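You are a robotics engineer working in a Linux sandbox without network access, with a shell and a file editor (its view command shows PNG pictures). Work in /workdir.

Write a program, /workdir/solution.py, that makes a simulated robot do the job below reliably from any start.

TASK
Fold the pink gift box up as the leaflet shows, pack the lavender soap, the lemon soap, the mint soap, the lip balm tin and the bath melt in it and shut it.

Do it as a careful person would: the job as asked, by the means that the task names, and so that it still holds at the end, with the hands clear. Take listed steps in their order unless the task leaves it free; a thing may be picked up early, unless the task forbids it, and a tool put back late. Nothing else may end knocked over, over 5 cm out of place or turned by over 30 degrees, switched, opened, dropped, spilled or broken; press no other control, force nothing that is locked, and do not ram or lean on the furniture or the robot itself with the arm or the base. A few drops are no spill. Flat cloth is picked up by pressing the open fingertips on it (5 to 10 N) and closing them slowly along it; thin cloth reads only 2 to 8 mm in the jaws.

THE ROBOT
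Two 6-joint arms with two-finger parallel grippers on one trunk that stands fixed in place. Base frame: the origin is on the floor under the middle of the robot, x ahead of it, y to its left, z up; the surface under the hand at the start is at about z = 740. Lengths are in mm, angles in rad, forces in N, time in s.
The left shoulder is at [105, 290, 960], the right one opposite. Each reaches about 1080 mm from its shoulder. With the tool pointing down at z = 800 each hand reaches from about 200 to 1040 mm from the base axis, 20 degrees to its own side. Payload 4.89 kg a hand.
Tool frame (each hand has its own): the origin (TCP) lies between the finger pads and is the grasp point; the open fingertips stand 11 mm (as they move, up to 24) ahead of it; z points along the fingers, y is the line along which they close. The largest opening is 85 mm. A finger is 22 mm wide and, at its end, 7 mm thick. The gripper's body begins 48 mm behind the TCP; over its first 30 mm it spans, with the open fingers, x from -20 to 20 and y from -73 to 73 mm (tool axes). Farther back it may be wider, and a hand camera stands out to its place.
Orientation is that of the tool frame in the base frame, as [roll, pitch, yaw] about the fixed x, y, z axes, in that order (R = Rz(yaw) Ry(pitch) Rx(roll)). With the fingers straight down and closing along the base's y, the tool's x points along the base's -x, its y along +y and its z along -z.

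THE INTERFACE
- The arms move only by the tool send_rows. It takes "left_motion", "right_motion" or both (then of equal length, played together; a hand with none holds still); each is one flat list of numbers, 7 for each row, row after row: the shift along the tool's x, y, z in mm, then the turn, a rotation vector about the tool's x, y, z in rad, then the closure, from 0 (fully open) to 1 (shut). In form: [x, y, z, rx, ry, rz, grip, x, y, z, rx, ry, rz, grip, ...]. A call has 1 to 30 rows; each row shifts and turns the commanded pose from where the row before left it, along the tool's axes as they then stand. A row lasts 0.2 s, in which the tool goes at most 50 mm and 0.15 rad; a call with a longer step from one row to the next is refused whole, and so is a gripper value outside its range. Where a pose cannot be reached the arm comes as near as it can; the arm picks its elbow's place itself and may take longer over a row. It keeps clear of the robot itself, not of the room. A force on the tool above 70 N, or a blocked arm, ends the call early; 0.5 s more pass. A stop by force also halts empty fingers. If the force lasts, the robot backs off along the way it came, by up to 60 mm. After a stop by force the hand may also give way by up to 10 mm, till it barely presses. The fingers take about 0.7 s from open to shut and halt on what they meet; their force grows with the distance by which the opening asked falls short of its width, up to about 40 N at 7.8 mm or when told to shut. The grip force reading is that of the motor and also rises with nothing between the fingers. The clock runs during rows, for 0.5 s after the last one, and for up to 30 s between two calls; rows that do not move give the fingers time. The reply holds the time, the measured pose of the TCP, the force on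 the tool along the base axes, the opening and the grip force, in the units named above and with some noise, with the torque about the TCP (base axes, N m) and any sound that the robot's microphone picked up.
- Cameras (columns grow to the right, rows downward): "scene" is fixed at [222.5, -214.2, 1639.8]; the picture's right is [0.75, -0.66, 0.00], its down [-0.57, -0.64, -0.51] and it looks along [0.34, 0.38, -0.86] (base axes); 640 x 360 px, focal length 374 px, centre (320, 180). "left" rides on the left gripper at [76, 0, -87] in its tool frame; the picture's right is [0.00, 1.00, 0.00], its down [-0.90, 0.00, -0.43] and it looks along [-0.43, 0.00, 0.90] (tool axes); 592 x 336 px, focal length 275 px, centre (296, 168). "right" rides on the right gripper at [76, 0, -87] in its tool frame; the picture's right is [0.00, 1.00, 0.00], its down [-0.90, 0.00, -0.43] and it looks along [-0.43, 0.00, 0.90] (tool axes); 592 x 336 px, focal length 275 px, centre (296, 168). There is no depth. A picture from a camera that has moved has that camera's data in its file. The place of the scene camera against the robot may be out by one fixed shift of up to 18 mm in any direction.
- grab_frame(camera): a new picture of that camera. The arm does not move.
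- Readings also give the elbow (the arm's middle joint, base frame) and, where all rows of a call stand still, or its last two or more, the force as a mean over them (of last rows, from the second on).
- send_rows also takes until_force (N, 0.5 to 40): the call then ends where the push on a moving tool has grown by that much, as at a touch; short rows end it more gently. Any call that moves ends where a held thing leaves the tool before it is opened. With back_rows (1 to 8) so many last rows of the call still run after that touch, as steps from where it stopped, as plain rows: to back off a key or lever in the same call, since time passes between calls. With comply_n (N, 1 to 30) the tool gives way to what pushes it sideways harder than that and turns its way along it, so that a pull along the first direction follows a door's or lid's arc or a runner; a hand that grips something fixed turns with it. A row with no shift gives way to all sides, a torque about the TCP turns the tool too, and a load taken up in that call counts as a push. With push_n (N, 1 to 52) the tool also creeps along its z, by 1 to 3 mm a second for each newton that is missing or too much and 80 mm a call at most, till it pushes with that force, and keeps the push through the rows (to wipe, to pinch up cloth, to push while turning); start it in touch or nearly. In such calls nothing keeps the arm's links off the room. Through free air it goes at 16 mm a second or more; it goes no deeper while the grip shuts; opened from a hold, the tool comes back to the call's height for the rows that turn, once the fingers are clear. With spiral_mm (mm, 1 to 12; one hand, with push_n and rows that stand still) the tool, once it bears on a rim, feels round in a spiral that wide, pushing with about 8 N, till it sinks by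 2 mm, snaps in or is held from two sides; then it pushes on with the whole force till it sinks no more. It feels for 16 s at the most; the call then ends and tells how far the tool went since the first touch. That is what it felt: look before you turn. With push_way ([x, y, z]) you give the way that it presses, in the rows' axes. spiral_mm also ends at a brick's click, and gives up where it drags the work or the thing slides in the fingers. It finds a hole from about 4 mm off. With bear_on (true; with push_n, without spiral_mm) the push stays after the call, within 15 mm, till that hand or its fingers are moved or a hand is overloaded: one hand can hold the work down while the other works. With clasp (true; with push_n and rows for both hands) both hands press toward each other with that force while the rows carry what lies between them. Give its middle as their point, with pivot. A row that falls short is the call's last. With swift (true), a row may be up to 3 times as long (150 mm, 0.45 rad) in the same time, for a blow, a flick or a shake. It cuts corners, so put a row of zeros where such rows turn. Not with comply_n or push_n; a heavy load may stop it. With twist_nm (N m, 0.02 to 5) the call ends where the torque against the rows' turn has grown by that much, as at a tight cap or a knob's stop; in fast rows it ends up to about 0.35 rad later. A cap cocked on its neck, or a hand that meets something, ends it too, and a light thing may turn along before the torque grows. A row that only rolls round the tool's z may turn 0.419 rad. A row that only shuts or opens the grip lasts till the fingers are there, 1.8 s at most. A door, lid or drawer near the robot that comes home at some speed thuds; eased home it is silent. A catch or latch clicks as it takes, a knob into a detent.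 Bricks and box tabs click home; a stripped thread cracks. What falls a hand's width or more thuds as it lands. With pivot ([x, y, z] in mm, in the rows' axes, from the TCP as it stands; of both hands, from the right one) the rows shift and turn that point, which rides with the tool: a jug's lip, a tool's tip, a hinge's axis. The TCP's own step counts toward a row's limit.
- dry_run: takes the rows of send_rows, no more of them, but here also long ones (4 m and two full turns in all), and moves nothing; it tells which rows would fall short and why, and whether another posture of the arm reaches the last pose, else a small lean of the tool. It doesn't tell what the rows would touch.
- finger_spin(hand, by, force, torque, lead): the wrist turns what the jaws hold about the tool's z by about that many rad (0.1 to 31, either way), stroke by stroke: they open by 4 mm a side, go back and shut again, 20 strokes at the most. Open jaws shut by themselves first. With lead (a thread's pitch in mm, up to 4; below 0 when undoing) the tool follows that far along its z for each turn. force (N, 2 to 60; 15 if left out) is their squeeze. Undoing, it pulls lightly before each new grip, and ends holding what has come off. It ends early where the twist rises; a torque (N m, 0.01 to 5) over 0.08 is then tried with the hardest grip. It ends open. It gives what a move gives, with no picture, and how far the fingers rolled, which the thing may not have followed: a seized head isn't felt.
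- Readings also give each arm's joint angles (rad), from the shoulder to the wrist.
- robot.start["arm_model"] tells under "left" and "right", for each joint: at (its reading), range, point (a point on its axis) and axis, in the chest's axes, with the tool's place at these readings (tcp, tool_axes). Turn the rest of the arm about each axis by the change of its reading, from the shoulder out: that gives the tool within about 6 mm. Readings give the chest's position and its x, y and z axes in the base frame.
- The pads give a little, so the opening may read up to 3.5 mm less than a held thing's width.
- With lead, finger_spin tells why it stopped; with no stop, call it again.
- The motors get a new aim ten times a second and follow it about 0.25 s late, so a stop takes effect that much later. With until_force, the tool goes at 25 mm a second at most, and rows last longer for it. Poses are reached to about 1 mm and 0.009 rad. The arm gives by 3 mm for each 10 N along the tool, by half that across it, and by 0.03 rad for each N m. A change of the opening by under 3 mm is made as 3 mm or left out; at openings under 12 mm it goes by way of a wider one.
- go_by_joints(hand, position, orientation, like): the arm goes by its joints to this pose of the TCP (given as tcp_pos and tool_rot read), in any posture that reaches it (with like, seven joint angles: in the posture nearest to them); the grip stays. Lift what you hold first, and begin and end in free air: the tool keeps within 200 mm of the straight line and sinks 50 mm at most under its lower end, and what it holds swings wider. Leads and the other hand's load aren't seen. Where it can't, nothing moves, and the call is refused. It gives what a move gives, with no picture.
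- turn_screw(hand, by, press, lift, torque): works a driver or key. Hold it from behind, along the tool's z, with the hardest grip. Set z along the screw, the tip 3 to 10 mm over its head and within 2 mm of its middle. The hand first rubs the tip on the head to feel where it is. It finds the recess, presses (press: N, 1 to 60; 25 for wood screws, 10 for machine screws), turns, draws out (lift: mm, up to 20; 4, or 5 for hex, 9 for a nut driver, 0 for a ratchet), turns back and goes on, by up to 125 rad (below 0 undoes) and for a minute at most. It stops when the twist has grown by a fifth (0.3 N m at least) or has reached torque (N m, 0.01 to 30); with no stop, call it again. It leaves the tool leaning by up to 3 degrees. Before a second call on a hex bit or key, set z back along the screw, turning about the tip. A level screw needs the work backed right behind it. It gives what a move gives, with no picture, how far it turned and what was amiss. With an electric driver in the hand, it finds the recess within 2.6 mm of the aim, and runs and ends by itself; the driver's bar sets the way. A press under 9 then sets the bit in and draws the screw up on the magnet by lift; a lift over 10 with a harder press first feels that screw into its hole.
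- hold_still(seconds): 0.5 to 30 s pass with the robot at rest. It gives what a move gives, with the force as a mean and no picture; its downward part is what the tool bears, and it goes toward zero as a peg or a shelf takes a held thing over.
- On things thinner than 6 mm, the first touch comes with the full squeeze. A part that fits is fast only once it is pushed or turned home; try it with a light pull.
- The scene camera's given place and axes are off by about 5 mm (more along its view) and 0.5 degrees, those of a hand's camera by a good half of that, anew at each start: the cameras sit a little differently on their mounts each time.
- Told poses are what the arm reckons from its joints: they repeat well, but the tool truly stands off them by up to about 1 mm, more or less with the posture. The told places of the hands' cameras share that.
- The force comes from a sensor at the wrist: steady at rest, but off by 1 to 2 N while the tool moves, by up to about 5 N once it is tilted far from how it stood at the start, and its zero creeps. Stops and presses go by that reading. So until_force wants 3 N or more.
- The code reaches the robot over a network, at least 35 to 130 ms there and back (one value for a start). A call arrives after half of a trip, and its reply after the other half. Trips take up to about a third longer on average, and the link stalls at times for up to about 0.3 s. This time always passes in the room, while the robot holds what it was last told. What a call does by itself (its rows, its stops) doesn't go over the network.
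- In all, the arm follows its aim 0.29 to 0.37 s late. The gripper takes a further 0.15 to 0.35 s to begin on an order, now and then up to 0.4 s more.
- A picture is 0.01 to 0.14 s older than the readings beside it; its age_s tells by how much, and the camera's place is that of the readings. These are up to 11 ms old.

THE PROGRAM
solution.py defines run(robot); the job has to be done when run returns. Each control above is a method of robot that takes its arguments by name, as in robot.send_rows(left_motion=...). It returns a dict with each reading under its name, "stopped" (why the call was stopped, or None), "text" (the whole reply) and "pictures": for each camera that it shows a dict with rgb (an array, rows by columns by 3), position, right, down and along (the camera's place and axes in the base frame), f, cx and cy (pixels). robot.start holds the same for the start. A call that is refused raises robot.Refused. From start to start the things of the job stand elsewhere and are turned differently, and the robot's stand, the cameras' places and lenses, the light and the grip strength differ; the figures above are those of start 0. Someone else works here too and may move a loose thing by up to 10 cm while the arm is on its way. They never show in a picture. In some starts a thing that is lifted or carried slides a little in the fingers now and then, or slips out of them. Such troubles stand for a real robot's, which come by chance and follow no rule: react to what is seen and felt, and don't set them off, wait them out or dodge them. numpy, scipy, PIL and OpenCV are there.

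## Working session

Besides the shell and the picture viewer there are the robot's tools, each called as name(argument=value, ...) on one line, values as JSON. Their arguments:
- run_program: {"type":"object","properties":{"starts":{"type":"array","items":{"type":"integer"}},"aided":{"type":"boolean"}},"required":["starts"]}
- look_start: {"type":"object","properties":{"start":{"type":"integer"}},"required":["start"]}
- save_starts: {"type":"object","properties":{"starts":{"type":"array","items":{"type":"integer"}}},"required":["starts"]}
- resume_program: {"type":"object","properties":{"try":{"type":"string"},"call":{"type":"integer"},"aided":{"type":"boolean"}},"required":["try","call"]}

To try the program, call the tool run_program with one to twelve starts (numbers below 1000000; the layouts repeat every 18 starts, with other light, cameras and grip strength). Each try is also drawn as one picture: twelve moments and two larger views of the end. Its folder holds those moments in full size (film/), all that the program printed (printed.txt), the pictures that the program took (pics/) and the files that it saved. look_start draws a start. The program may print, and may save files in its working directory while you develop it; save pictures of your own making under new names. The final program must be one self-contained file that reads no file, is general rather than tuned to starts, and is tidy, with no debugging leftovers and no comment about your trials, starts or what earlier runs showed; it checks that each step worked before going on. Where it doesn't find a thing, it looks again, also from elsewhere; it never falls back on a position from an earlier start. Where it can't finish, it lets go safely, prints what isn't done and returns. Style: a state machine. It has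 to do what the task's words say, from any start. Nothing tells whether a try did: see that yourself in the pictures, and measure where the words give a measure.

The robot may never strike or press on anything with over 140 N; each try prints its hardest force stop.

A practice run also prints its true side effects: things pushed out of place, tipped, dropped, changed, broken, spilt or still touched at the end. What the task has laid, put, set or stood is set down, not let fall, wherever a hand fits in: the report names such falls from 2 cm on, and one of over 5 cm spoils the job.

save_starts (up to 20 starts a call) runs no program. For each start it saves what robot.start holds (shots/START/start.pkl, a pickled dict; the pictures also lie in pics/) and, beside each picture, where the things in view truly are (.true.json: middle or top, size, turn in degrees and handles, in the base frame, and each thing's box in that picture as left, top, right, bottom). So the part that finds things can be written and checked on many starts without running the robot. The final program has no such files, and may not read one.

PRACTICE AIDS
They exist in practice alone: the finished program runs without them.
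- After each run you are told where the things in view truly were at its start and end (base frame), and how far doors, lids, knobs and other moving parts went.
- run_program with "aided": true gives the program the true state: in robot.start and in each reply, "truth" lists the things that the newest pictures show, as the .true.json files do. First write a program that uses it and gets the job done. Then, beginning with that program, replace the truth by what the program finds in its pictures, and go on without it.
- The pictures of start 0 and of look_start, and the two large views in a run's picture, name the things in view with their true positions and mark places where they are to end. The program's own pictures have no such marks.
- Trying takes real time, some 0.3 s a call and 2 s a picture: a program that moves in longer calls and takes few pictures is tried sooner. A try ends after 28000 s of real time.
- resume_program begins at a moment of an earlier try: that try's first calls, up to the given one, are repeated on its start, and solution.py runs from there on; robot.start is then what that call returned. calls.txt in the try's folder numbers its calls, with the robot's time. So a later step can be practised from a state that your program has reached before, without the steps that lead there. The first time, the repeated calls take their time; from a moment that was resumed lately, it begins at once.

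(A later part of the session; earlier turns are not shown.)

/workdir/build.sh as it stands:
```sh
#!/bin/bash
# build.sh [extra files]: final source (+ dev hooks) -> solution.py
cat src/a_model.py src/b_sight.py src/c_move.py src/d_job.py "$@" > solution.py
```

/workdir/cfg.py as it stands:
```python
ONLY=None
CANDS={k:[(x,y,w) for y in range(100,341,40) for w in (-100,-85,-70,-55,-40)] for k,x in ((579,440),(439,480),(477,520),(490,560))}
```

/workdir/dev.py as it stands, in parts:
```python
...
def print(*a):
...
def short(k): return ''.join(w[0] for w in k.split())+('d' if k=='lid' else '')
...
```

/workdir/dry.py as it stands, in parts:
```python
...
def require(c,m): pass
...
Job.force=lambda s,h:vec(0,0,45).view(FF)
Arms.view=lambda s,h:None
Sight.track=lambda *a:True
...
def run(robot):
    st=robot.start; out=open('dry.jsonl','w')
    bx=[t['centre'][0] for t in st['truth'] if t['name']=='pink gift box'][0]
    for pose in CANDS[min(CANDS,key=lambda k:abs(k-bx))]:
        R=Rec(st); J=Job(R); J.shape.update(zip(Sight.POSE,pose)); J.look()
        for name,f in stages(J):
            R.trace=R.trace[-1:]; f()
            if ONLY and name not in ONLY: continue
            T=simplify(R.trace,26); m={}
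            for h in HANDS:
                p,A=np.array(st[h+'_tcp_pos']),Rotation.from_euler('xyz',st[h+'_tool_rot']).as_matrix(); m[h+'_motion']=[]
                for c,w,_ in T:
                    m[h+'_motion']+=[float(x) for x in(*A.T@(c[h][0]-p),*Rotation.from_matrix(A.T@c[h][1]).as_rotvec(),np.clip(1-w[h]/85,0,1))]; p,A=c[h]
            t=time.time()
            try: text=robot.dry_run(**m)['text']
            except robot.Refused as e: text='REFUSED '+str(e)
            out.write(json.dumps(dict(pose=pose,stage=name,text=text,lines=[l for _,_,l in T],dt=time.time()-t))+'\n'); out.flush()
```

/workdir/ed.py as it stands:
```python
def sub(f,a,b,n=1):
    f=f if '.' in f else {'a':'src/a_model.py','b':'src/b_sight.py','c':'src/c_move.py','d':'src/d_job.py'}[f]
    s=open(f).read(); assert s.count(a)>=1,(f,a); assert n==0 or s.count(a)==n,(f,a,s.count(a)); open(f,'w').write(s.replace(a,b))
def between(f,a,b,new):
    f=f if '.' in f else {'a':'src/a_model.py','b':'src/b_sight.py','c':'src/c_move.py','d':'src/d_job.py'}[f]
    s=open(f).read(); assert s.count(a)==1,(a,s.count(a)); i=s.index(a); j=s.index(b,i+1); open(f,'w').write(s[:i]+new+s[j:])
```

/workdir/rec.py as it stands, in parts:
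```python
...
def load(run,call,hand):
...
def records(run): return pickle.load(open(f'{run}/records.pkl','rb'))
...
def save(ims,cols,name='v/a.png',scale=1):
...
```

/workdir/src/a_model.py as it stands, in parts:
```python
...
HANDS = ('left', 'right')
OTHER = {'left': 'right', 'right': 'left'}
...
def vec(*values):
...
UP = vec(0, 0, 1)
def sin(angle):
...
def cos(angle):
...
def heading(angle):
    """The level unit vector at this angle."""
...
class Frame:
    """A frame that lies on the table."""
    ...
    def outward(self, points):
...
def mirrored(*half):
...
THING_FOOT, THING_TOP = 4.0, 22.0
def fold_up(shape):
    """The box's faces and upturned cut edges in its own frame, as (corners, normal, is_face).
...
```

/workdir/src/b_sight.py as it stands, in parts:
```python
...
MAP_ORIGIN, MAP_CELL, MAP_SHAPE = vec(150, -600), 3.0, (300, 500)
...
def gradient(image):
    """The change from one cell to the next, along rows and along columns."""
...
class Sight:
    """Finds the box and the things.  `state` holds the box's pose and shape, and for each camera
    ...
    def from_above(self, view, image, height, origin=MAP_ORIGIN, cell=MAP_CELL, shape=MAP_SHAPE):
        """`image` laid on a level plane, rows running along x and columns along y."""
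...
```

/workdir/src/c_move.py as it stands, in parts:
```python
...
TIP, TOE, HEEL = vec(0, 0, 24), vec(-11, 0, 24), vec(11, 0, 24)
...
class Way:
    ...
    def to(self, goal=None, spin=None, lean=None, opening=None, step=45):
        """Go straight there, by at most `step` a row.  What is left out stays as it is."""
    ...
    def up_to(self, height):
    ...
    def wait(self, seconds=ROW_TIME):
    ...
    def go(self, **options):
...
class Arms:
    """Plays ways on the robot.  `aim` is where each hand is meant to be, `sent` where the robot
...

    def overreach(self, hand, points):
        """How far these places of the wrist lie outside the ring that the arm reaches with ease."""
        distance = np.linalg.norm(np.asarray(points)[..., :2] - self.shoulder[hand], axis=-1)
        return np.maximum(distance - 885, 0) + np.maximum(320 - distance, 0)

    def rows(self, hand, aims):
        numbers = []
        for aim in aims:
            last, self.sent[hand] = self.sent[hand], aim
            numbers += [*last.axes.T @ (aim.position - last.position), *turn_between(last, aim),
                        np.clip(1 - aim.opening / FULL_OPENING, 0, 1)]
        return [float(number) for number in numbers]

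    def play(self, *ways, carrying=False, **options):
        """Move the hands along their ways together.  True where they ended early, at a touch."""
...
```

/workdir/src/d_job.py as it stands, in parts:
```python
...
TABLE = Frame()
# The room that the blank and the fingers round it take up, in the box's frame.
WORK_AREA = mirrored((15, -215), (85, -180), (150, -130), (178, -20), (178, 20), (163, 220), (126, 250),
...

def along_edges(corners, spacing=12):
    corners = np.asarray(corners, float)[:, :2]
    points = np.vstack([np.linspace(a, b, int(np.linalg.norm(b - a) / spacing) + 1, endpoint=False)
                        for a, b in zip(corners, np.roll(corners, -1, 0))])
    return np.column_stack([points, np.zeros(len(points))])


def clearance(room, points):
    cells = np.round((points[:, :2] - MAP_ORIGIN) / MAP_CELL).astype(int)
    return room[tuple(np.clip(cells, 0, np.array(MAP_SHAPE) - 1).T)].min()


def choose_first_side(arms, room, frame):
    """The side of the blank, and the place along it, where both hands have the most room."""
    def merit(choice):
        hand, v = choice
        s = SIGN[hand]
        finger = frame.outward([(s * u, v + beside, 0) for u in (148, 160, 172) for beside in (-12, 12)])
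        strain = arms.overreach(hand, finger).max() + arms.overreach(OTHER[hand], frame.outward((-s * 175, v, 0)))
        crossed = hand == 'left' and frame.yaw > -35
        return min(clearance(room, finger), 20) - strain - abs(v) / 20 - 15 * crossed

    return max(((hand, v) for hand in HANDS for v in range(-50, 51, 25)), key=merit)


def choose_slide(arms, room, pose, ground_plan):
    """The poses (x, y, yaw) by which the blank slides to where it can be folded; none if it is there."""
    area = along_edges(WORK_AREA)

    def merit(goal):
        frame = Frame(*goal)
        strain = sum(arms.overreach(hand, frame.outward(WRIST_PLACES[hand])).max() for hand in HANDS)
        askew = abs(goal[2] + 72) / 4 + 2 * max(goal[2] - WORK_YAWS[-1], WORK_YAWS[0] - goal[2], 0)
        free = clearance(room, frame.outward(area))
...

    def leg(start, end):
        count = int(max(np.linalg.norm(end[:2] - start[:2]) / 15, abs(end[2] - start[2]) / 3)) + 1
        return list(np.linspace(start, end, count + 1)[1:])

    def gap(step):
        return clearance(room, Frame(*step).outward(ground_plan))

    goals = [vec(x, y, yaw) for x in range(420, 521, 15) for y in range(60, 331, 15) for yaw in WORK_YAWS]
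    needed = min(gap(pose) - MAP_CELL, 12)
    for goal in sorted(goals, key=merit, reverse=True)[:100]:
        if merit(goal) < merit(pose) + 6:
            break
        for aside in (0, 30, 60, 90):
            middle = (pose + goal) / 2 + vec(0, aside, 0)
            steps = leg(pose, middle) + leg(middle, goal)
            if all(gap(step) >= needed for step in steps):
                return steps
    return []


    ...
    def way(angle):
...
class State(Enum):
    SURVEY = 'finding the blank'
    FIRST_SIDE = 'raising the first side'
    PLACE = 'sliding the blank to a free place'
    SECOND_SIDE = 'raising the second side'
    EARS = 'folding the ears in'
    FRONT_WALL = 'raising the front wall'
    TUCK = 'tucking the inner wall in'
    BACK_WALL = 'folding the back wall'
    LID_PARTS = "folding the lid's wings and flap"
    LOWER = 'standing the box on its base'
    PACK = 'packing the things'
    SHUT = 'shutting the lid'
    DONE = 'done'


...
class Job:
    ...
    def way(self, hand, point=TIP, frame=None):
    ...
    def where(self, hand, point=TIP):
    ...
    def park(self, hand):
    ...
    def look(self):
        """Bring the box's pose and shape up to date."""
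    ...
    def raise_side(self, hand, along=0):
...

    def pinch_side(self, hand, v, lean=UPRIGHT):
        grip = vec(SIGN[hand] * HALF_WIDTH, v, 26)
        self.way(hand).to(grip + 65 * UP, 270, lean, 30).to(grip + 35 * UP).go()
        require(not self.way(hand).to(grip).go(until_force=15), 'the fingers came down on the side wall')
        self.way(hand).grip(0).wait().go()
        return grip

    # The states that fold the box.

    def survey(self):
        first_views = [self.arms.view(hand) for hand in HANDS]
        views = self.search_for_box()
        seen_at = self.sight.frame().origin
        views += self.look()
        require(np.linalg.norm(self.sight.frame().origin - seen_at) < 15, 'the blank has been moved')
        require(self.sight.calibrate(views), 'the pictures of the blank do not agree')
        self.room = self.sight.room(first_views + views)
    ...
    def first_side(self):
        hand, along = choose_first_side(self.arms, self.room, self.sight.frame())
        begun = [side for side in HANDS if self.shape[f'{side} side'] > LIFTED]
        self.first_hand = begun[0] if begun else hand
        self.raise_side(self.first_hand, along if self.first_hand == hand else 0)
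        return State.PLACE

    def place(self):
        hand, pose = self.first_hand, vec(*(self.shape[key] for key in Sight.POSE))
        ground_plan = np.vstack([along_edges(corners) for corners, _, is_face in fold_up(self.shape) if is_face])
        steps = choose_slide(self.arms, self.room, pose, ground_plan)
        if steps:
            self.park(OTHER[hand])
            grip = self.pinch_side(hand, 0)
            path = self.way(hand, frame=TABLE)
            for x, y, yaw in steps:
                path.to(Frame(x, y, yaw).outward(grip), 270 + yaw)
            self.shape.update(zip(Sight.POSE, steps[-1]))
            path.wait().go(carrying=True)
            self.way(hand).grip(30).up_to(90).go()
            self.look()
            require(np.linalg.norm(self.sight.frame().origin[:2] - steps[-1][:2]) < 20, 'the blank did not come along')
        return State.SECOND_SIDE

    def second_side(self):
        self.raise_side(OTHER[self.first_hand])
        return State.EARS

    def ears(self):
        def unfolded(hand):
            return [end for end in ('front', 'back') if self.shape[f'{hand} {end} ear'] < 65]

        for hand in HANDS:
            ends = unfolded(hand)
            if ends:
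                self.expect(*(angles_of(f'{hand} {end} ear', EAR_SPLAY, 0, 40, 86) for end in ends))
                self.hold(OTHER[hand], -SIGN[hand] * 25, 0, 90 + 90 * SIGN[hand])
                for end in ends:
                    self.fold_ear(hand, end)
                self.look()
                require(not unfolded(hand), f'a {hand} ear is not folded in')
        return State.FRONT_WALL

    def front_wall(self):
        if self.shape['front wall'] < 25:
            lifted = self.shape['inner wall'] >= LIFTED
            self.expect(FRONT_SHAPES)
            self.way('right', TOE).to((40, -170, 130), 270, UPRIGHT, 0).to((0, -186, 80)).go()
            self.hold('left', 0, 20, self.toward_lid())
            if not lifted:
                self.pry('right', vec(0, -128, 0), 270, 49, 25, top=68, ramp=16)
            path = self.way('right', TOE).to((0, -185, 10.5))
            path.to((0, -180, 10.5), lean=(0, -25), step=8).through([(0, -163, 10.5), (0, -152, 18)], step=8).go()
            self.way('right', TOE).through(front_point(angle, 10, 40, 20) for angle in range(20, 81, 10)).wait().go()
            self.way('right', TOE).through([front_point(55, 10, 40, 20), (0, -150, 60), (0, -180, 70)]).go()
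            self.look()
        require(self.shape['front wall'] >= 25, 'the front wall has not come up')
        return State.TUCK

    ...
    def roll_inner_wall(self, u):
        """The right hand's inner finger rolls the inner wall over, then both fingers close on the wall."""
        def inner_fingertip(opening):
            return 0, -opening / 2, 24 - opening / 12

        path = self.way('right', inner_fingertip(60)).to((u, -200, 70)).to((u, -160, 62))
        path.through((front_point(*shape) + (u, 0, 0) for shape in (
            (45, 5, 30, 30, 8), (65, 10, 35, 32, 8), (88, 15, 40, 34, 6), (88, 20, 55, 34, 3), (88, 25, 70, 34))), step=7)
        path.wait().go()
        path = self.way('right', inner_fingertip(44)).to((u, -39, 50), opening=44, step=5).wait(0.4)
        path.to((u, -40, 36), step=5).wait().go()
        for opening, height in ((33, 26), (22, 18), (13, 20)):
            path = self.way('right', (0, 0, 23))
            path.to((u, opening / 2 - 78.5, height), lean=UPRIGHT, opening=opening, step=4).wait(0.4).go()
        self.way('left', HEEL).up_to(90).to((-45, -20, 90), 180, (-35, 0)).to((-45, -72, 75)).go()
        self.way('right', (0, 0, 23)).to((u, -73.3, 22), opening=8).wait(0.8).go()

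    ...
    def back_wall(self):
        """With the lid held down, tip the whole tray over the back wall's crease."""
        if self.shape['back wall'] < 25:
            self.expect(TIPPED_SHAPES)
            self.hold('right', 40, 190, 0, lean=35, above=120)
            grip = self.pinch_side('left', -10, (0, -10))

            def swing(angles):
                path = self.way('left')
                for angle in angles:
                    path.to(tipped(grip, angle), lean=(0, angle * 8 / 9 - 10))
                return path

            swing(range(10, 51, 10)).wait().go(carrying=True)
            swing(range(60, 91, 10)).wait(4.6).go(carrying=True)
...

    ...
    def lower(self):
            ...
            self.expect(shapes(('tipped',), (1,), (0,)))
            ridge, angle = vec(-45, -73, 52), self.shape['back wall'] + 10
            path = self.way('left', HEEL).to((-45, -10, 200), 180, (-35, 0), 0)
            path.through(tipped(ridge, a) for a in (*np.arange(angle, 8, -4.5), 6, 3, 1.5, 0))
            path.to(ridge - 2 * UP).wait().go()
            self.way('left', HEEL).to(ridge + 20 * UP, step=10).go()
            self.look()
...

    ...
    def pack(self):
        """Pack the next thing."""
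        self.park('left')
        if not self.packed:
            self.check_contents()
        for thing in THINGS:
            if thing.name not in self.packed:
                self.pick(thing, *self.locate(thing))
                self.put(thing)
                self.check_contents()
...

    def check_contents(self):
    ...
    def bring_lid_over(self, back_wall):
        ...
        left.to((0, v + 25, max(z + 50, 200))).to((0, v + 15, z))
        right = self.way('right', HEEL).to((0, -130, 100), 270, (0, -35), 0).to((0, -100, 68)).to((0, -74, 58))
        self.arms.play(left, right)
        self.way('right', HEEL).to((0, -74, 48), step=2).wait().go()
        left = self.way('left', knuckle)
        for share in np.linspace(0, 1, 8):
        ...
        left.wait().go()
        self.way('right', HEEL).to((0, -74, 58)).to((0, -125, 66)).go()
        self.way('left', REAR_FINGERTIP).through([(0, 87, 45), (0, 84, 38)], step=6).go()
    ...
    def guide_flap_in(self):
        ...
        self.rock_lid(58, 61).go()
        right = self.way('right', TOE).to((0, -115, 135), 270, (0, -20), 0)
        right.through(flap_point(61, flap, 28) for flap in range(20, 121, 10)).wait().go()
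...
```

```bash
cd /workdir && python3 - <<'E'
from ed import *
between('d',"# The room that the blank and the fingers round it","def along_edges",'')
between('d',"def clearance(room, points):","def choose_first_side",'''# What a stage of the work needs, in the box's frame: free ground for the card and the fingers,
# and reach for the outermost places of the left and the right wrist.
Site = namedtuple('Site', 'ground left right')
LID_OUTLINE = (127, 173), (127, 246), (70, 308)
SITES = SIDES_SITE, FRONT_SITE, LID_SITE, PACKING_SITE = (
    Site(along_edges(mirrored((88, -182), (150, -130), (178, -20), (178, 20), (150, 130), *LID_OUTLINE)),
         [(-140, -100, 0), (-160, 0, 0)], [(60, 110, 0), (0, -200, 0)]),
    Site(along_edges(mirrored((15, -215), (90, -182), (97, -75), (97, 125), *LID_OUTLINE)),
         [(-165, 20, 0), (-110, -60, 0)], [(0, -290, 0), (0, 30, 0)]),
    Site(along_edges(mirrored((97, -80), (97, 125), (163, 190), (163, 220), *LID_OUTLINE[1:], (15, 345))),
         [(-110, -60, 0), (-90, 390, 0)], [(55, 205, 0), (180, 200, 0)]),
    Site(along_edges(mirrored((110, -95), (110, 125), (90, 240), (20, 320))),
         [(-110, -60, 0), (0, 350, 0)], [(0, -240, 0), (-50, 40, 0)]),
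)
WORK_XS, WORK_YS, WORK_YAWS = range(420, 501, 10), range(70, 341, 15), range(-95, -49, 5)
ENOUGH_ROOM = 9


def clearance(room, points):
    cells = np.round((points[:, :2] - MAP_ORIGIN) / MAP_CELL).astype(int)
    return room[tuple(np.clip(cells, 0, np.array(MAP_SHAPE) - 1).T)].min()


def margin(arms, room, site, pose):
    """By how much the box at this pose (x, y, yaw) has the room and the reach that the site needs."""
    frame = Frame(*pose)
    beyond = [max(span[0] - value, value - span[-1]) for value, span in zip(pose, (WORK_XS, WORK_YS, WORK_YAWS))]
    if beyond[0] > 10 or beyond[1] > 10 or beyond[2] > 3:
        return -np.inf
    return min(clearance(room, frame.outward(site.ground)) - ENOUGH_ROOM,
               arms.reach_left('left', frame.outward(site.left)), arms.reach_left('right', frame.outward(site.right)))


''')
sub('d',"""        strain = arms.overreach(hand, finger).max() + arms.overreach(OTHER[hand], frame.outward((-s * 175, v, 0)))
        crossed = hand == 'left' and frame.yaw > -35
        return min(clearance(room, finger), 20) - strain - abs(v) / 20 - 15 * crossed
""","""        reach = min(0, arms.reach_left(hand, finger), arms.reach_left(OTHER[hand], frame.outward([(-s * 160, v, 0)])))
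        crossed = hand == 'left' and frame.yaw > -35
        return min(clearance(room, finger), 20) + reach - abs(v) / 20 - 15 * crossed
""")
between('d',"def choose_slide(","    def leg(",'''def choose_slide(arms, room, site, pose, ground_plan):
    """The poses by which the box slides to where it suits this site and, if it can, the later ones."""
    sites = SITES[[each is site for each in SITES].index(True):]

    def merit(goal):
        now, *later = (margin(arms, room, each, goal) for each in sites)
        return (min(now, 5) + min(now, 30) / 5 + sum(np.clip(value, 0, 4) for value in later)
                - abs(goal[2] + 70) / 10 - np.linalg.norm(goal[:2] - pose[:2]) / 80)

''')
between('d',"    goals = [vec(x, y, yaw) for x in range(420","        for aside in","""    present, needed = margin(arms, room, site, pose), min(gap(pose) - MAP_CELL, ENOUGH_ROOM)
    if present >= 0:
        return []
    goals = [vec(x, y, yaw) for x in WORK_XS for y in WORK_YS for yaw in WORK_YAWS]
    goals = [goal for goal in goals if margin(arms, room, site, goal) > present + 3]
    for goal in sorted(goals, key=merit, reverse=True)[:100]:
""")
sub('d',"    PLACE = 'sliding the blank to a free place'\n","")
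between('d',"        return State.PLACE","    def ears(self):","""        return State.SECOND_SIDE

    def second_side(self):
        self.slide_to(SIDES_SITE)
        self.raise_side(OTHER[self.first_hand])
        return State.EARS

""")
sub('d',"""    # The states that fold the box.
""","""    def slide_to(self, site):
        \"\"\"If the box lacks room or reach for the next stage, take it by a side wall and slide it.\"\"\"
        hand, pose = self.first_hand, vec(*(self.shape[key] for key in Sight.POSE))
        ground_plan = np.vstack([along_edges(corners) for corners, _, is_face in fold_up(self.shape) if is_face])
        steps = choose_slide(self.arms, self.room, site, pose, ground_plan)
        if steps:
            self.park(OTHER[hand])
            grip = self.pinch_side(hand, 0)
            path = self.way(hand, frame=TABLE)
            for x, y, yaw in steps:
                path.to(Frame(x, y, yaw).outward(grip), 270 + yaw)
            self.shape.update(zip(Sight.POSE, steps[-1]))
            path.wait().go(carrying=True)
            self.way(hand).grip(30).up_to(90).go()
            self.look()
            require(np.linalg.norm(self.sight.frame().origin[:2] - steps[-1][:2]) < 20, 'the box did not come along')

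    # The states that fold the box.
""")
sub('d',"""        if self.shape['front wall'] < 25:
            lifted""","""        if self.shape['front wall'] < 25:
            self.slide_to(FRONT_SITE)
            lifted""")
sub('d',"""        if self.shape['back wall'] < 25:
            self.expect""","""        if self.shape['back wall'] < 25:
            self.slide_to(LID_SITE)
            self.expect""")
sub('d',"""        self.park('left')
        if not self.packed:
            self.check_contents()
""","""        if not self.packed:
            self.slide_to(PACKING_SITE)
        self.park('left')
        if not self.packed:
            self.check_contents()
""")
sub('d',".to((-45, -20, 90), 180, (-35, 0)).to((-45, -72, 75)).go()",".to((-45, -20, 90), 145, 35 * heading(145)).to((-45, -72, 75)).go()")
sub('d',"""            ridge, angle = vec(-45, -73, 52), self.shape['back wall'] + 10
            path = self.way('left', HEEL).to((-45, -10, 200), 180, (-35, 0), 0)
""","""            ridge, angle = vec(45, -73, 52), self.shape['back wall'] + 10
            path = self.way('right', HEEL).to((45, -10, 200), 360, (35, 0), 0)
""")
sub('d',"self.way('left', HEEL).to(ridge + 20 * UP, step=10).go()","self.way('right', HEEL).to(ridge + 20 * UP, step=10).go()")
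sub('d',"""        right = self.way('right', HEEL).to((0, -130, 100), 270, (0, -35), 0).to((0, -100, 68)).to((0, -74, 58))
        self.arms.play(left, right)
        self.way('right', HEEL).to((0, -74, 48), step=2).wait().go()
""","""        right = self.way('right', HEEL).to((60, -100, 100), 310, 35 * heading(310), 0).to((30, -73, 60))
        self.arms.play(left, right)
        self.way('right', HEEL).to((30, -73, 48), step=2).wait().go()
""")
sub('d',"self.way('right', HEEL).to((0, -74, 58)).to((0, -125, 66)).go()","self.way('right', HEEL).to((30, -73, 60)).to((50, -120, 70)).go()")
sub('d',".to((0, -115, 135), 270, (0, -20), 0)",".to((0, -110, 135), 270, (0, -20), 0)")
between('c',"    def overreach(self","    def rows(",'''    def reach_left(self, hand, points):
        """By how much these places of the wrist are within the arm's reach and clear of both shoulders."""
        distances = {side: np.linalg.norm(points[:, :2] - self.shoulder[side], axis=1) for side in HANDS}
        return min(905 - distances[hand].max(), min(map(min, distances.values())) - 285)

''')
E
cat > t5.py <<'E'
from rec import *
class R: start=pickle.load(open('shots/0/start.pkl','rb'))
arms=Arms(R); out=set()
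for n in range(18):
    room=np.load(f'rooms/{n}.npy').astype(np.float32); T={}
    for c in ('scene','left','right'):
        for t in json.load(open(f'shots/{n}/pics/000_{c}.true.json'))['things']: T[t['name']]=t
    b=T['pink gift box']; pose=vec(*b['centre'][:2],b['yaw']); sh=Sight().state; o=[]; t0=time.time()
    hand,v=choose_first_side(arms,room,Frame(*pose))
    ups=[{f'{hand} side':90,f'{hand} front ear':-39,f'{hand} back ear':-39},{**{f'{h} side':90 for h in HANDS},**{f'{h} {e} ear':86 for h in HANDS for e in('front','back')}},{'front wall':90,'wall top':80,'inner wall':99},{'back wall':39,'flap':63,'left wing':97,'right wing':97}]
    for i,(site,up) in enumerate(zip(SITES,ups)):
        sh.update(up); gp=np.vstack([along_edges(c) for c,_,f in fold_up(sh) if f]); st=choose_slide(arms,room,site,pose,gp)
        if st: pose=st[-1]
        o.append('%-14s%4.0f'%('%d %d %d'%tuple(pose) if st else '=',margin(arms,room,site,pose))); out.add((i,*map(int,pose)))
    print('%2d'%n,hand[0],'%3d'%v,' | '.join(o),'%.1fs'%(time.time()-t0))
pickle.dump(out,open('poses.pkl','wb'))
E
python3 t5.py
```

```text
 0 l   0 500 280 -70     16 | =                7 | 440 205 -70     30 | =               30 1.4s
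 1 l   0 440 130 -55     30 | =               30 | =               27 | =               47 0.2s
 2 l   0 =               12 | =               12 | =                0 | =               21 0.0s
 3 r  25 450 175 -50     16 | =               27 | =                6 | =               49 0.9s
 4 l   0 470 175 -70     17 | =               17 | =                8 | =               30 0.5s
 5 l   0 490 220 -80     31 | =                4 | =               12 | =               25 0.9s
 6 r   0 480 145 -70     37 | =               51 | =               34 | =               54 1.0s
 7 r   0 450 115 -70     36 | =               36 | =               10 | =               30 0.9s
 8 l   0 500 175 -70     36 | =               40 | =               10 | =               56 1.0s
 9 r   0 480 235 -75     12 | =               10 | 440 205 -70     30 | =               30 1.2s
10 r   0 450 130 -70     29 | =               38 | =               14 | =               36 1.0s
11 l   0 480 190 -70     21 | =               21 | =                3 | =               24 1.1s
12 l   0 420 100 -65     28 | =               30 | =               15 | =               36 0.4s
13 l   0 460 205 -80      6 | =                4 | 430 160 -70     37 | =               26 0.5s
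14 l   0 490 250 -70     12 | =               15 | 440 205 -70     30 | =               30 1.4s
15 l   0 500 115 -70     34 | =               58 | =               39 | =               61 0.9s
16 l   0 490 295 -65     -2 | =                3 | 440 235 -75     22 | =                3 1.5s
17 r  50 460 160 -50     27 | =               27 | =               11 | =               55 0.9s
```

```bash
cd /workdir && python3 - <<'E'
from ed import *
sub('dry.py',"Arms.view=","Job.slide_to=lambda s,site:None\nArms.view=")
sub('dry.py',"    for pose in CANDS[","    for site,*pose in CANDS[")
sub('dry.py',"            if ONLY and name not in ONLY: continue","            if name not in (('sideL','sideR','earsL','earsR'),('front','tuck'),('back','leftwing','flap','rightwing','lower'),('shut',))[site]: continue")
from rec import *
class R: start=pickle.load(open('shots/0/start.pkl','rb'))
arms=Arms(R); room=np.full(MAP_SHAPE,99.); rng=np.random.default_rng(0); C=sorted(pickle.load(open('poses.pkl','rb')))
for i,(site,n) in enumerate(zip(SITES,(25,60,30,80))):
    k=0
    while k<n:
        p=[int(rng.integers(415,506)),int(rng.integers(65,346)),int(rng.integers(-97,-47))]
        m=margin(arms,room,site,p)
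        if -2<=m<12 or (m>0 and rng.random()<.08): C.append((i,*p)); k+=1
open('cfg.py','w').write('CANDS=%r\n'%{579:C[::2],439:C[1::2]})
E
./build.sh dry.py cfg.py; python3 - <<'E'
import pickle,solution
class R:
    start=pickle.load(open('shots/0/start.pkl','rb')); Refused=KeyError
    start['truth']=[dict(name='pink gift box',centre=[579])]
    def dry_run(s,**k): return {'text':str(len(k['left_motion'])//7)}
solution.CANDS[579]=solution.CANDS[579][::30]
solution.run(R())
E
wc -l dry.jsonl
```

```text
13 dry.jsonl
```

run_program(starts=[0,1], aided=true)

```text
start 0: the program ran to its end; ended at 84 s after 329 calls; force stops 0; side effects: none; picture: runs/030_start0/film.png
truly, at the start (base frame, mm): pink gift box middle [579.0, 308.0, 741.0], turned -38.0 degrees; lavender soap middle [619.0, -43.0, 753.0], turned 123.0 degrees; pink gift box inside top [580.0, 309.0, 743.0], turned -38.0 degrees; lemon soap middle [575.0, 26.0, 753.0], turned 123.0 degrees; mint soap middle [565.0, -77.0, 753.0], turned 123.0 degrees; lip balm tin middle [519.0, -8.0, 753.0], turned 123.0 degrees; bath melt middle [490.0, -78.0, 753.0], turned 123.0 degrees; pink gift box left lid wing middle [619.0, 530.0, 741.0], turned to 0.0 degrees (shut 90.0, open 0.0); pink gift box left back ear middle [549.0, 458.0, 741.0], turned to 0.0 degrees (shut 90.0, open 0.0); pink gift box lid middle [700.0, 463.0, 741.0], turned to 0.0 degrees (shut 90.0, open 0.0); pink gift box back wall middle [641.0, 387.0, 741.0], turned to -0.0 degrees (shut 90.0, open 0.0); pink gift box lid flap middle [756.0, 534.0, 741.0], turned to 0.0 degrees (shut 90.0, open 0.0); pink gift box left side middle [488.0, 379.0, 741.0], turned to 0.0 degrees (shut 90.0, open 0.0); white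 treat tray middle [544.0, -43.0, 747.0], turned 123.0 degrees; pink gift box right lid wing middle [784.0, 400.0, 741.0], turned to 0.0 degrees (shut 90.0, open 0.0); pink gift box right back ear middle [731.0, 316.0, 741.0], turned to 0.0 degrees (shut 90.0, open 0.0)
truly, at the end (base frame, mm): pink gift box middle [579.0, 308.0, 741.0], turned -38.0 degrees; lavender soap middle [619.0, -43.0, 753.0], turned 123.0 degrees; pink gift box inside top [580.0, 309.0, 743.0], turned -38.0 degrees; lemon soap middle [575.0, 26.0, 753.0], turned 123.0 degrees; mint soap middle [565.0, -77.0, 753.0], turned 123.0 degrees; lip balm tin middle [519.0, -8.0, 753.0], turned 123.0 degrees; bath melt middle [490.0, -78.0, 753.0], turned 123.0 degrees; pink gift box left lid wing middle [619.0, 530.0, 741.0], turned to 0.0 degrees (shut 90.0, open 0.0); pink gift box left back ear middle [549.0, 458.0, 741.0], turned to 0.0 degrees (shut 90.0, open 0.0); pink gift box lid middle [700.0, 463.0, 741.0], turned to 0.0 degrees (shut 90.0, open 0.0); pink gift box back wall middle [641.0, 387.0, 741.0], turned to -0.0 degrees (shut 90.0, open 0.0); pink gift box lid flap middle [756.0, 534.0, 741.0], turned to 0.0 degrees (shut 90.0, open 0.0); pink gift box left side middle [488.0, 379.0, 741.0], turned to 0.0 degrees (shut 90.0, open 0.0); white treat tray middle [544.0, -43.0, 747.0], turned 123.0 degrees; pink gift box right lid wing middle [784.0, 400.0, 741.0], turned to 0.0 degrees (shut 90.0, open 0.0); pink gift box right back ear middle [731.0, 316.0, 741.0], turned to 0.0 degrees (shut 90.0, open 0.0)
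truly, parts that move: pink gift box left lid wing turns from 90 (shut) to 0 (open) degrees: 0 at the start, 0 to 0 on the way, 0 at the end; pink gift box left back ear turns from 90 (shut) to 0 (open) degrees: 0 at the start, 0 to 0 on the way, 0 at the end; pink gift box lid turns from 90 (shut) to 0 (open) degrees: 0 at the start, 0 to 0 on the way, 0 at the end; pink gift box back wall turns from 90 (shut) to 0 (open) degrees: -0 at the start, -0 to -0 on the way, -0 at the end; pink gift box lid flap turns from 90 (shut) to 0 (open) degrees: 0 at the start, 0 to 0 on the way, 0 at the end; pink gift box left side turns from 90 (shut) to 0 (open) degrees: 0 at the start, 0 to 0 on the way, 0 at the end; pink gift box right lid wing turns from 90 (shut) to 0 (open) degrees: 0 at the start, 0 to 0 on the way, 0 at the end; pink gift box right back ear turns from 90 (shut) to 0 (open) degrees: 0 at the start, 0 to 0 on the way, 0 at the end

start 1: the program ran to its end; ended at 66 s after 325 calls; force stops 0; side effects: none; picture: runs/030_start1/film.png
truly, at the start (base frame, mm): pink gift box middle [439.0, 111.0, 741.0], turned -75.0 degrees; lavender soap middle [430.0, -253.0, 753.0], turned 78.0 degrees; pink gift box inside top [441.0, 111.0, 743.0], turned -75.0 degrees; lemon soap middle [448.0, -173.0, 753.0], turned 78.0 degrees; mint soap middle [367.0, -240.0, 753.0], turned 78.0 degrees; lip balm tin middle [383.0, -158.0, 753.0], turned 78.0 degrees; bath melt middle [313.0, -187.0, 753.0], turned 78.0 degrees; yellow towel middle [574.0, -474.0, 765.0], its own corners [[614.0, -414.0, 747.0], [674.0, -547.0, 757.0], [571.0, -516.0, 813.0], [490.0, -414.0, 747.0]], 30% lying open; small towel tub middle [600.0, -475.0,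 762.0], turned -90.0 degrees; pink gift box back wall middle [536.0, 138.0, 741.0], turned to -0.0 degrees (shut 90.0, open 0.0); pink gift box lid middle [629.0, 163.0, 741.0], turned to 0.0 degrees (shut 90.0, open 0.0); pink gift box left back ear middle [505.0, 249.0, 741.0], turned to 0.0 degrees (shut 90.0, open 0.0); pink gift box right back ear middle [567.0, 26.0, 741.0], turned to 0.0 degrees (shut 90.0, open 0.0); pink gift box left lid wing middle [603.0, 265.0, 741.0], turned to 0.0 degrees (shut 90.0, open 0.0); pink gift box right lid wing middle [659.0, 62.0, 741.0], turned to 0.0 degrees (shut 90.0, open 0.0); pink gift box left side middle [409.0, 222.0, 741.0], turned to 0.0 degrees (shut 90.0, open 0.0)
truly, at the end (base frame, mm): pink gift box middle [439.0, 111.0, 741.0], turned -75.0 degrees; lavender soap middle [430.0, -253.0, 753.0], turned 78.0 degrees; pink gift box inside top [441.0, 111.0, 743.0], turned -75.0 degrees; lemon soap middle [448.0, -173.0, 753.0], turned 78.0 degrees; mint soap middle [367.0, -240.0, 753.0], turned 78.0 degrees; lip balm tin middle [383.0, -158.0, 753.0], turned 78.0 degrees; bath melt middle [313.0, -187.0, 753.0], turned 78.0 degrees; yellow towel middle [574.0, -474.0, 765.0], its own corners [[614.0, -414.0, 747.0], [674.0, -547.0, 757.0], [571.0, -516.0, 813.0], [490.0, -414.0, 747.0]], 30% lying open; small towel tub middle [600.0, -475.0, 762.0], turned -90.0 degrees; pink gift box back wall middle [536.0, 138.0, 741.0], turned to -0.0 degrees (shut 90.0, open 0.0); pink gift box lid middle [629.0, 163.0, 741.0], turned to 0.0 degrees (shut 90.0, open 0.0); pink gift box left back ear middle [505.0, 249.0, 741.0], turned to 0.0 degrees (shut 90.0, open 0.0); pink gift box right back ear middle [567.0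, 26.0, 741.0], turned to 0.0 degrees (shut 90.0, open 0.0); pink gift box left lid wing middle [603.0, 265.0, 741.0], turned to 0.0 degrees (shut 90.0, open 0.0); pink gift box right lid wing middle [659.0, 62.0, 741.0], turned to 0.0 degrees (shut 90.0, open 0.0); pink gift box left side middle [409.0, 222.0, 741.0], turned to 0.0 degrees (shut 90.0, open 0.0)
truly, parts that move: pink gift box back wall turns from 90 (shut) to 0 (open) degrees: -0 at the start, -0 to -0 on the way, -0 at the end; pink gift box lid turns from 90 (shut) to 0 (open) degrees: 0 at the start, 0 to 0 on the way, 0 at the end; pink gift box left back ear turns from 90 (shut) to 0 (open) degrees: 0 at the start, 0 to 0 on the way, 0 at the end; pink gift box right back ear turns from 90 (shut) to 0 (open) degrees: 0 at the start, 0 to 0 on the way, 0 at the end; pink gift box left lid wing turns from 90 (shut) to 0 (open) degrees: 0 at the start, 0 to 0 on the way, 0 at the end; pink gift box right lid wing turns from 90 (shut) to 0 (open) degrees: 0 at the start, 0 to 0 on the way, 0 at the end; pink gift box left side turns from 90 (shut) to 0 (open) degrees: 0 at the start, 0 to 0 on the way, 0 at the end
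```

```bash
cd /workdir && python3 - <<'E'
from rec import *
class R: start=pickle.load(open('shots/0/start.pkl','rb'))
arms=Arms(R); room=np.full(MAP_SHAPE,99.); chosen={p[1:] for p in pickle.load(open('poses.pkl','rb'))}
L=[json.loads(l) for f in glob.glob(f'runs/030_start*/dry.jsonl') for l in open(f)]
site=dict(sideL=0,sideR=0,earsL=0,earsR=0,front=1,tuck=1,back=2,leftwing=2,flap=2,rightwing=2,lower=2,shut=3)
o=[]
for l in L:
    if l['text']!='every row is in reach':
        m=re.findall(r'(\w+) hand would fall short.*?\(row (\d+): ([^;(]*).*?short by ([\d.]+) mm and ([\d.]+)',l['text'])
        o.append(' '.join(map(str,(l['stage'],l['pose'],'*'*(tuple(l['pose']) in chosen),'m%.0f'%margin(arms,room,SITES[site[l['stage']]],l['pose']),*['%s %s %s %s/%s'%(h[0],l['lines'][int(r)-1],w[-9:],a,b) for h,r,w,a,b in m]))))
print(len(L),len(o)); print('\n'.join(sorted(o)[:45]))
E
```

```text
654 2
shut [497, 200, -94]  m-2 r guide_flap_in:1242 other arm 6.0/0.052
tuck [423, 105, -97]  m5 r roll_inner_wall:1034 ot's body 23.0/0.0
```

```bash
cd /workdir && python3 - <<'E'
from ed import *
sub('d',"range(-95, -49, 5)","range(-85, -49, 5)")
from rec import *
ims=[]
for run,calls in (('runs/027_start3',(241,243,245,254)),('runs/027_start2',(209,239))):
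    for c in calls:
        ims.append(load(run,c,'right').rgb)
save(ims,2)
E
```

```text
Traceback (most recent call last):
  File "<stdin>", line 7, in <module>
  File "/workdir/rec.py", line 10, in load
    f=files[calls.index(call)-len(calls)]; assert hand in f,(f,hand)
            ~~~~~~~~~~~^^^^^^
ValueError: 254 is not in list
```

View /workdir/v/a.png

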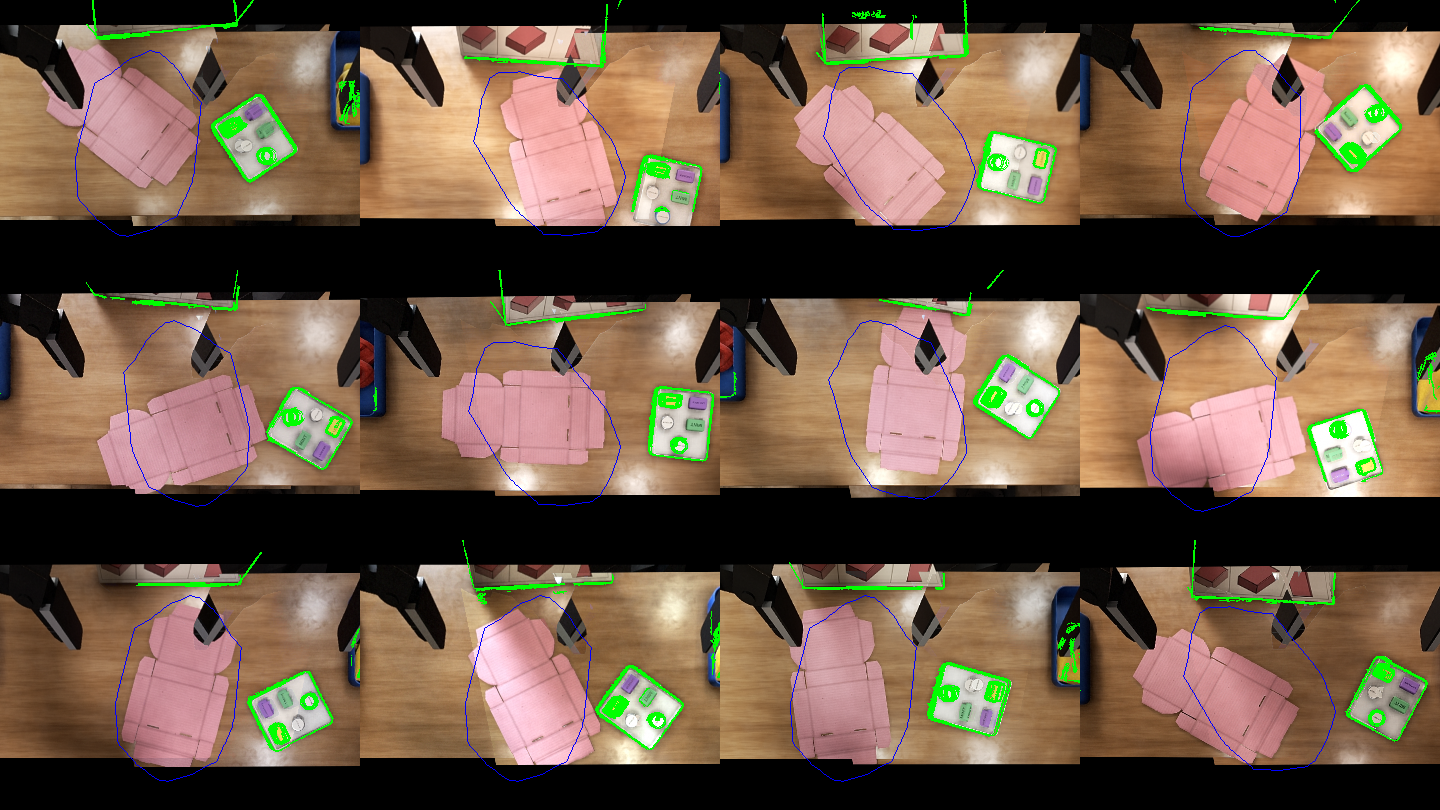

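```bash
cd /workdir && python3 - <<'E'
from rec import *
ims=[]
for run,idx in (('runs/027_start3',(-6,-5,-4)),('runs/027_start2',(-3,-1))):
    R=records(run); F=[r for r in R if r['kind']=='find' and r['radius']>20]
    for i in idx: ims.append(load(run,*F[i]['calls'][0]).rgb)
ims.append(load(run,*[r for r in R if r['kind']=='find'][-1]['calls'][0]).rgb)
save(ims,2)
E
```

```text
(no output)
```

View /workdir/v/a.png

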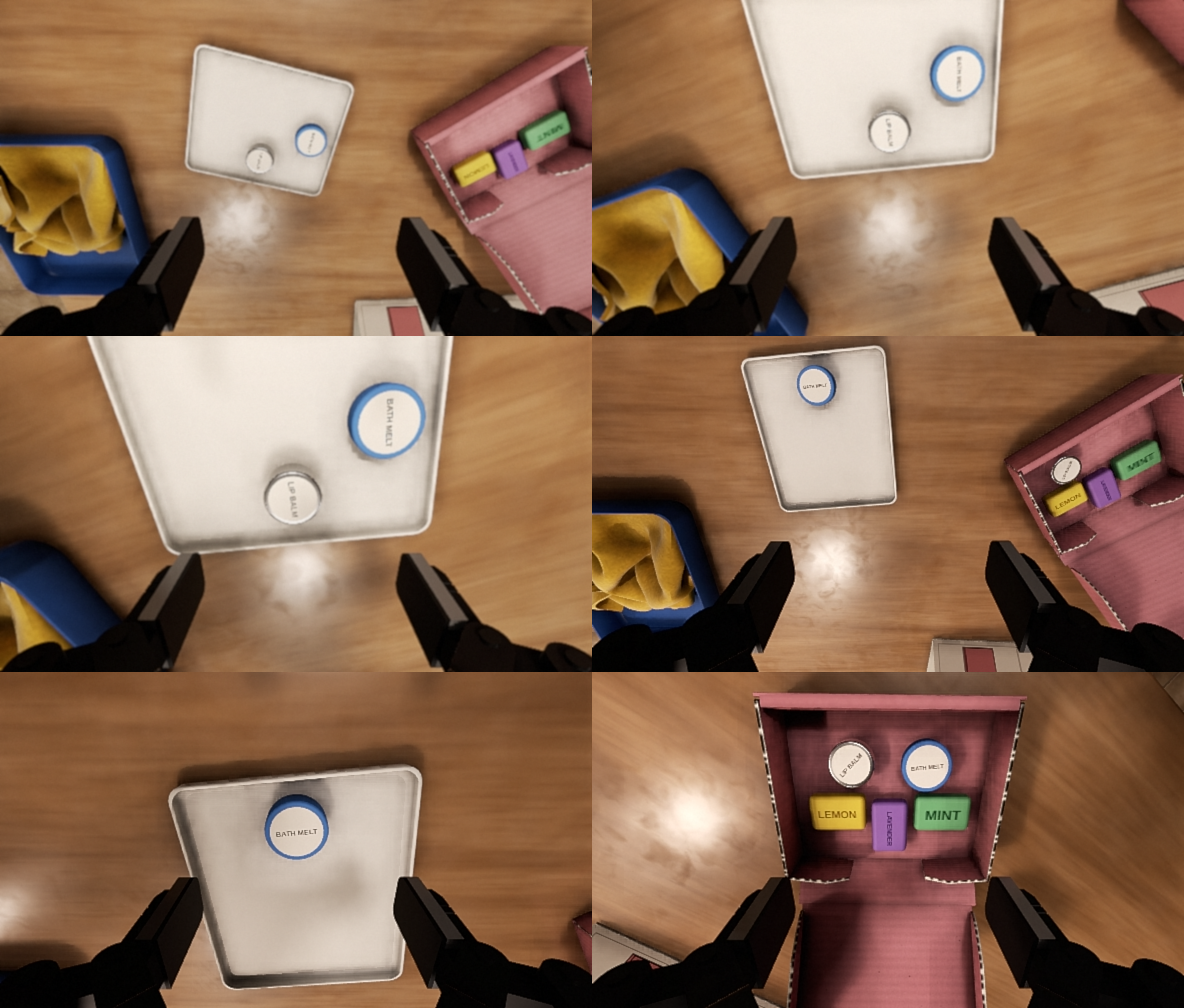

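```bash
cd /workdir && cat > t6.py <<'E'
from rec import *
def samples():
    for run in sorted(glob.glob('runs/02[67]_start*')+glob.glob('runs/03[1-9]_start*')):
        if not os.path.exists(run+'/records.pkl'): continue
        R=records(run); cal=[r for r in R if r['kind']=='calibrate']
        if not cal or '026' in run: continue
        T0={}
        for r in R[:3]:
            for t in r['truth']: T0[t['name']]=t
        seen=set()
        for r in R:
            if r['kind']=='calibrate':
                for c in r['calls']:
                    if c[1]=='right': yield run,c,r['after'],T0,None,320
            if r['kind']=='find' and (r['calls'][0],r['radius']) not in seen:
                seen.add((r['calls'][0],r['radius'])); yield run,r['calls'][0],r['before'],{t['name']:t for t in r['truth']},r['near'],r['radius']
if __name__=='__main__':
    out=[]
    for run,c,st,T,near,rad in samples():
        v=load(run,*c); S=Sight(); S.state.update(st); near=v.origin[:2] if near is None else near[:2]; rad=max(rad,110)
        origin,shape=near-rad-40,(int(2*rad)+80,)*2
        A=[S.from_above(v,im,THING_TOP,origin,1.0,shape).astype(np.float16) for im in(v.light,v.warmth,v.known)]
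        out.append((run[5:]+'#%d'%c[0],v.origin[2],A,{n:vec(*T[n]['centre'][:2])-origin for n in('lip balm tin','bath melt') if n in T}))
    pickle.dump(out,open('round.pkl','wb')); print(len(out))
E
python3 t6.py; cat > t7.py <<'E'
from rec import *
D=pickle.load(open('round.pkl','rb'))
x,y=np.indices((51,51),np.float32)-25; radius=np.hypot(x,y)+1e-6
def ring(at): w=np.exp(-.5*(radius-at)**2); return w/w.sum()
def scores(light,warmth,known,label):
    dx,dy=gradient(light); weight=(known>.99)/(np.hypot(dx,dy)+.03).astype(np.float32); sec=[]
    for a in range(0,360,60):
        k=ring(label)*((x*cos(a)+y*sin(a))/radius>.8); k=(k/k.sum()/radius).astype(np.float32)
        sec.append(-cv2.filter2D(dx*weight,-1,k*x)-cv2.filter2D(dy*weight,-1,k*y))
    sec=np.sort(sec,0); return sec.mean(0),(sec[0]+sec[1])/2,cv2.filter2D(warmth,-1,ring(12)-ring(20.5))
rows={n:[] for n in('lip balm tin','bath melt')}
for tag,h,A,T in D:
    light,warmth,known=(a.astype(np.float32) for a in A); X,Y=np.indices(light.shape)
    near={n:np.hypot(X-p[0],Y-p[1])<6 for n,p in T.items()}; away=np.ones(light.shape,bool)
    for n,p in T.items(): away&=np.hypot(X-p[0],Y-p[1])>8
    for n,w in(('lip balm tin',40),('bath melt',44)):
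        m,lo,blue=scores(light,warmth,known,.425*w)
        t=[np.nan]*3
        if n in T and near[n].sum()>100 and cv2.erode(known,np.ones((45,45)))[near[n]].min()>.99:
            i=np.argmax(np.where(near[n],m+lo,-9)); t=[m.flat[i],lo.flat[i],blue.flat[i]]
        rows[n].append((tag,h,*t,m[away].max(),lo[away].max()))
for n,R in rows.items():
    a=np.array([r[1:] for r in R]); print(n,(~np.isnan(a[:,1])).sum(),len(a))
    for i,k in enumerate(('true mean','true low','blue','false mean','false low')): print('  ',k,np.round(np.nanpercentile(a[:,i+1],[0,5,25,50,75,95,100]),2))
    print('   worst true',[(R[i][0],int(a[i,0]),round(float(a[i,2]),2)) for i in np.argsort(np.nan_to_num(a[:,2],nan=9))[:4]]); print('   worst false',[(R[i][0],int(a[i,0]),round(float(a[i,5]),2)) for i in np.argsort(-a[:,5])[:4]])
E
python3 t7.py
```

```text
66
lip balm tin 33 66
   true mean [0.52 0.57 0.59 0.6  0.67 0.79 0.8 ]
   true low [0.37 0.43 0.48 0.51 0.62 0.74 0.76]
   blue [-0.32 -0.31 -0.03 -0.03 -0.02 -0.01  0.  ]
   false mean [0.31 0.35 0.38 0.42 0.48 0.59 0.61]
   false low [0.14 0.17 0.22 0.26 0.3  0.34 0.37]
   worst true [('027_start2#198', 190, 0.37), ('027_start2#164', 371, 0.42), ('027_start2#194', 369, 0.44), ('027_start2#209', 369, 0.44)]
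   worst false [('027_start2#236', 259, 0.37), ('027_start2#206', 260, 0.36), ('027_start2#191', 259, 0.35), ('027_start2#221', 260, 0.35)]
bath melt 37 66
   true mean [0.65 0.69 0.71 0.74 0.77 0.8  0.82]
   true low [0.58 0.61 0.64 0.68 0.72 0.76 0.81]
   blue [0.18 0.3  0.32 0.46 0.52 0.62 0.67]
   false mean [0.32 0.32 0.37 0.39 0.46 0.56 0.6 ]
   false low [0.13 0.17 0.21 0.24 0.29 0.41 0.42]
   worst true [('027_start2#166', 261, 0.58), ('027_start3#260', 189, 0.6), ('027_start3#5', 456, 0.61), ('027_start2#183', 191, 0.61)]
   worst false [('027_start2#221', 260, 0.42), ('027_start2#236', 259, 0.42), ('027_start2#191', 259, 0.42), ('027_start2#206', 260, 0.41)]
```

```bash
cd /workdir && sed -i 's/(v.light,v.warmth,v.known)/(v.light,v.warmth,v.known,v.magenta)/' t6.py && python3 t6.py && python3 - <<'E'
s=open('t7.py').read()
s=s.replace("light,warmth,known=(a","light,warmth,known,mag=(a").replace("t=[np.nan]*3","t=[np.nan]*3; plain=abs(cv2.filter2D(mag,-1,ring(12))); MM.extend([plain[near[n]].min()] if n in T and near[n].any() and known[near[n]].min()>.9 else []); m*=plain<.2; lo*=plain<.2").replace("rows={n","MM=[]\nrows={n")+"\nprint(np.round(np.percentile(MM,[50,90,95,100]),2))"
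open('t7.py','w').write(s)
E
python3 t7.py
```

```text
66
lip balm tin 33 66
   true mean [0.52 0.57 0.59 0.6  0.67 0.79 0.8 ]
   true low [0.37 0.43 0.48 0.51 0.62 0.74 0.76]
   blue [-0.32 -0.31 -0.03 -0.03 -0.02 -0.01  0.  ]
   false mean [0.26 0.31 0.36 0.38 0.4  0.44 0.49]
   false low [0.13 0.15 0.2  0.23 0.27 0.32 0.34]
   worst true [('027_start2#198', 190, 0.37), ('027_start2#164', 371, 0.42), ('027_start2#194', 369, 0.44), ('027_start2#209', 369, 0.44)]
   worst false [('027_start3#215', 190, 0.34), ('027_start2#5', 456, 0.33), ('027_start0#8', 330, 0.33), ('027_start5#5', 456, 0.33)]
bath melt 37 66
   true mean [0.65 0.69 0.71 0.74 0.77 0.8  0.82]
   true low [0.58 0.61 0.64 0.68 0.72 0.76 0.81]
   blue [0.18 0.3  0.32 0.46 0.52 0.62 0.67]
   false mean [0.24 0.29 0.34 0.37 0.39 0.41 0.47]
   false low [0.12 0.14 0.19 0.22 0.25 0.28 0.3 ]
   worst true [('027_start2#166', 261, 0.58), ('027_start3#260', 189, 0.6), ('027_start3#5', 456, 0.61), ('027_start2#183', 191, 0.61)]
   worst false [('027_start3#245', 190, 0.3), ('027_start0#8', 330, 0.3), ('027_start2#191', 259, 0.3), ('027_start2#236', 259, 0.29)]
[0.04 0.07 0.07 0.08]
```

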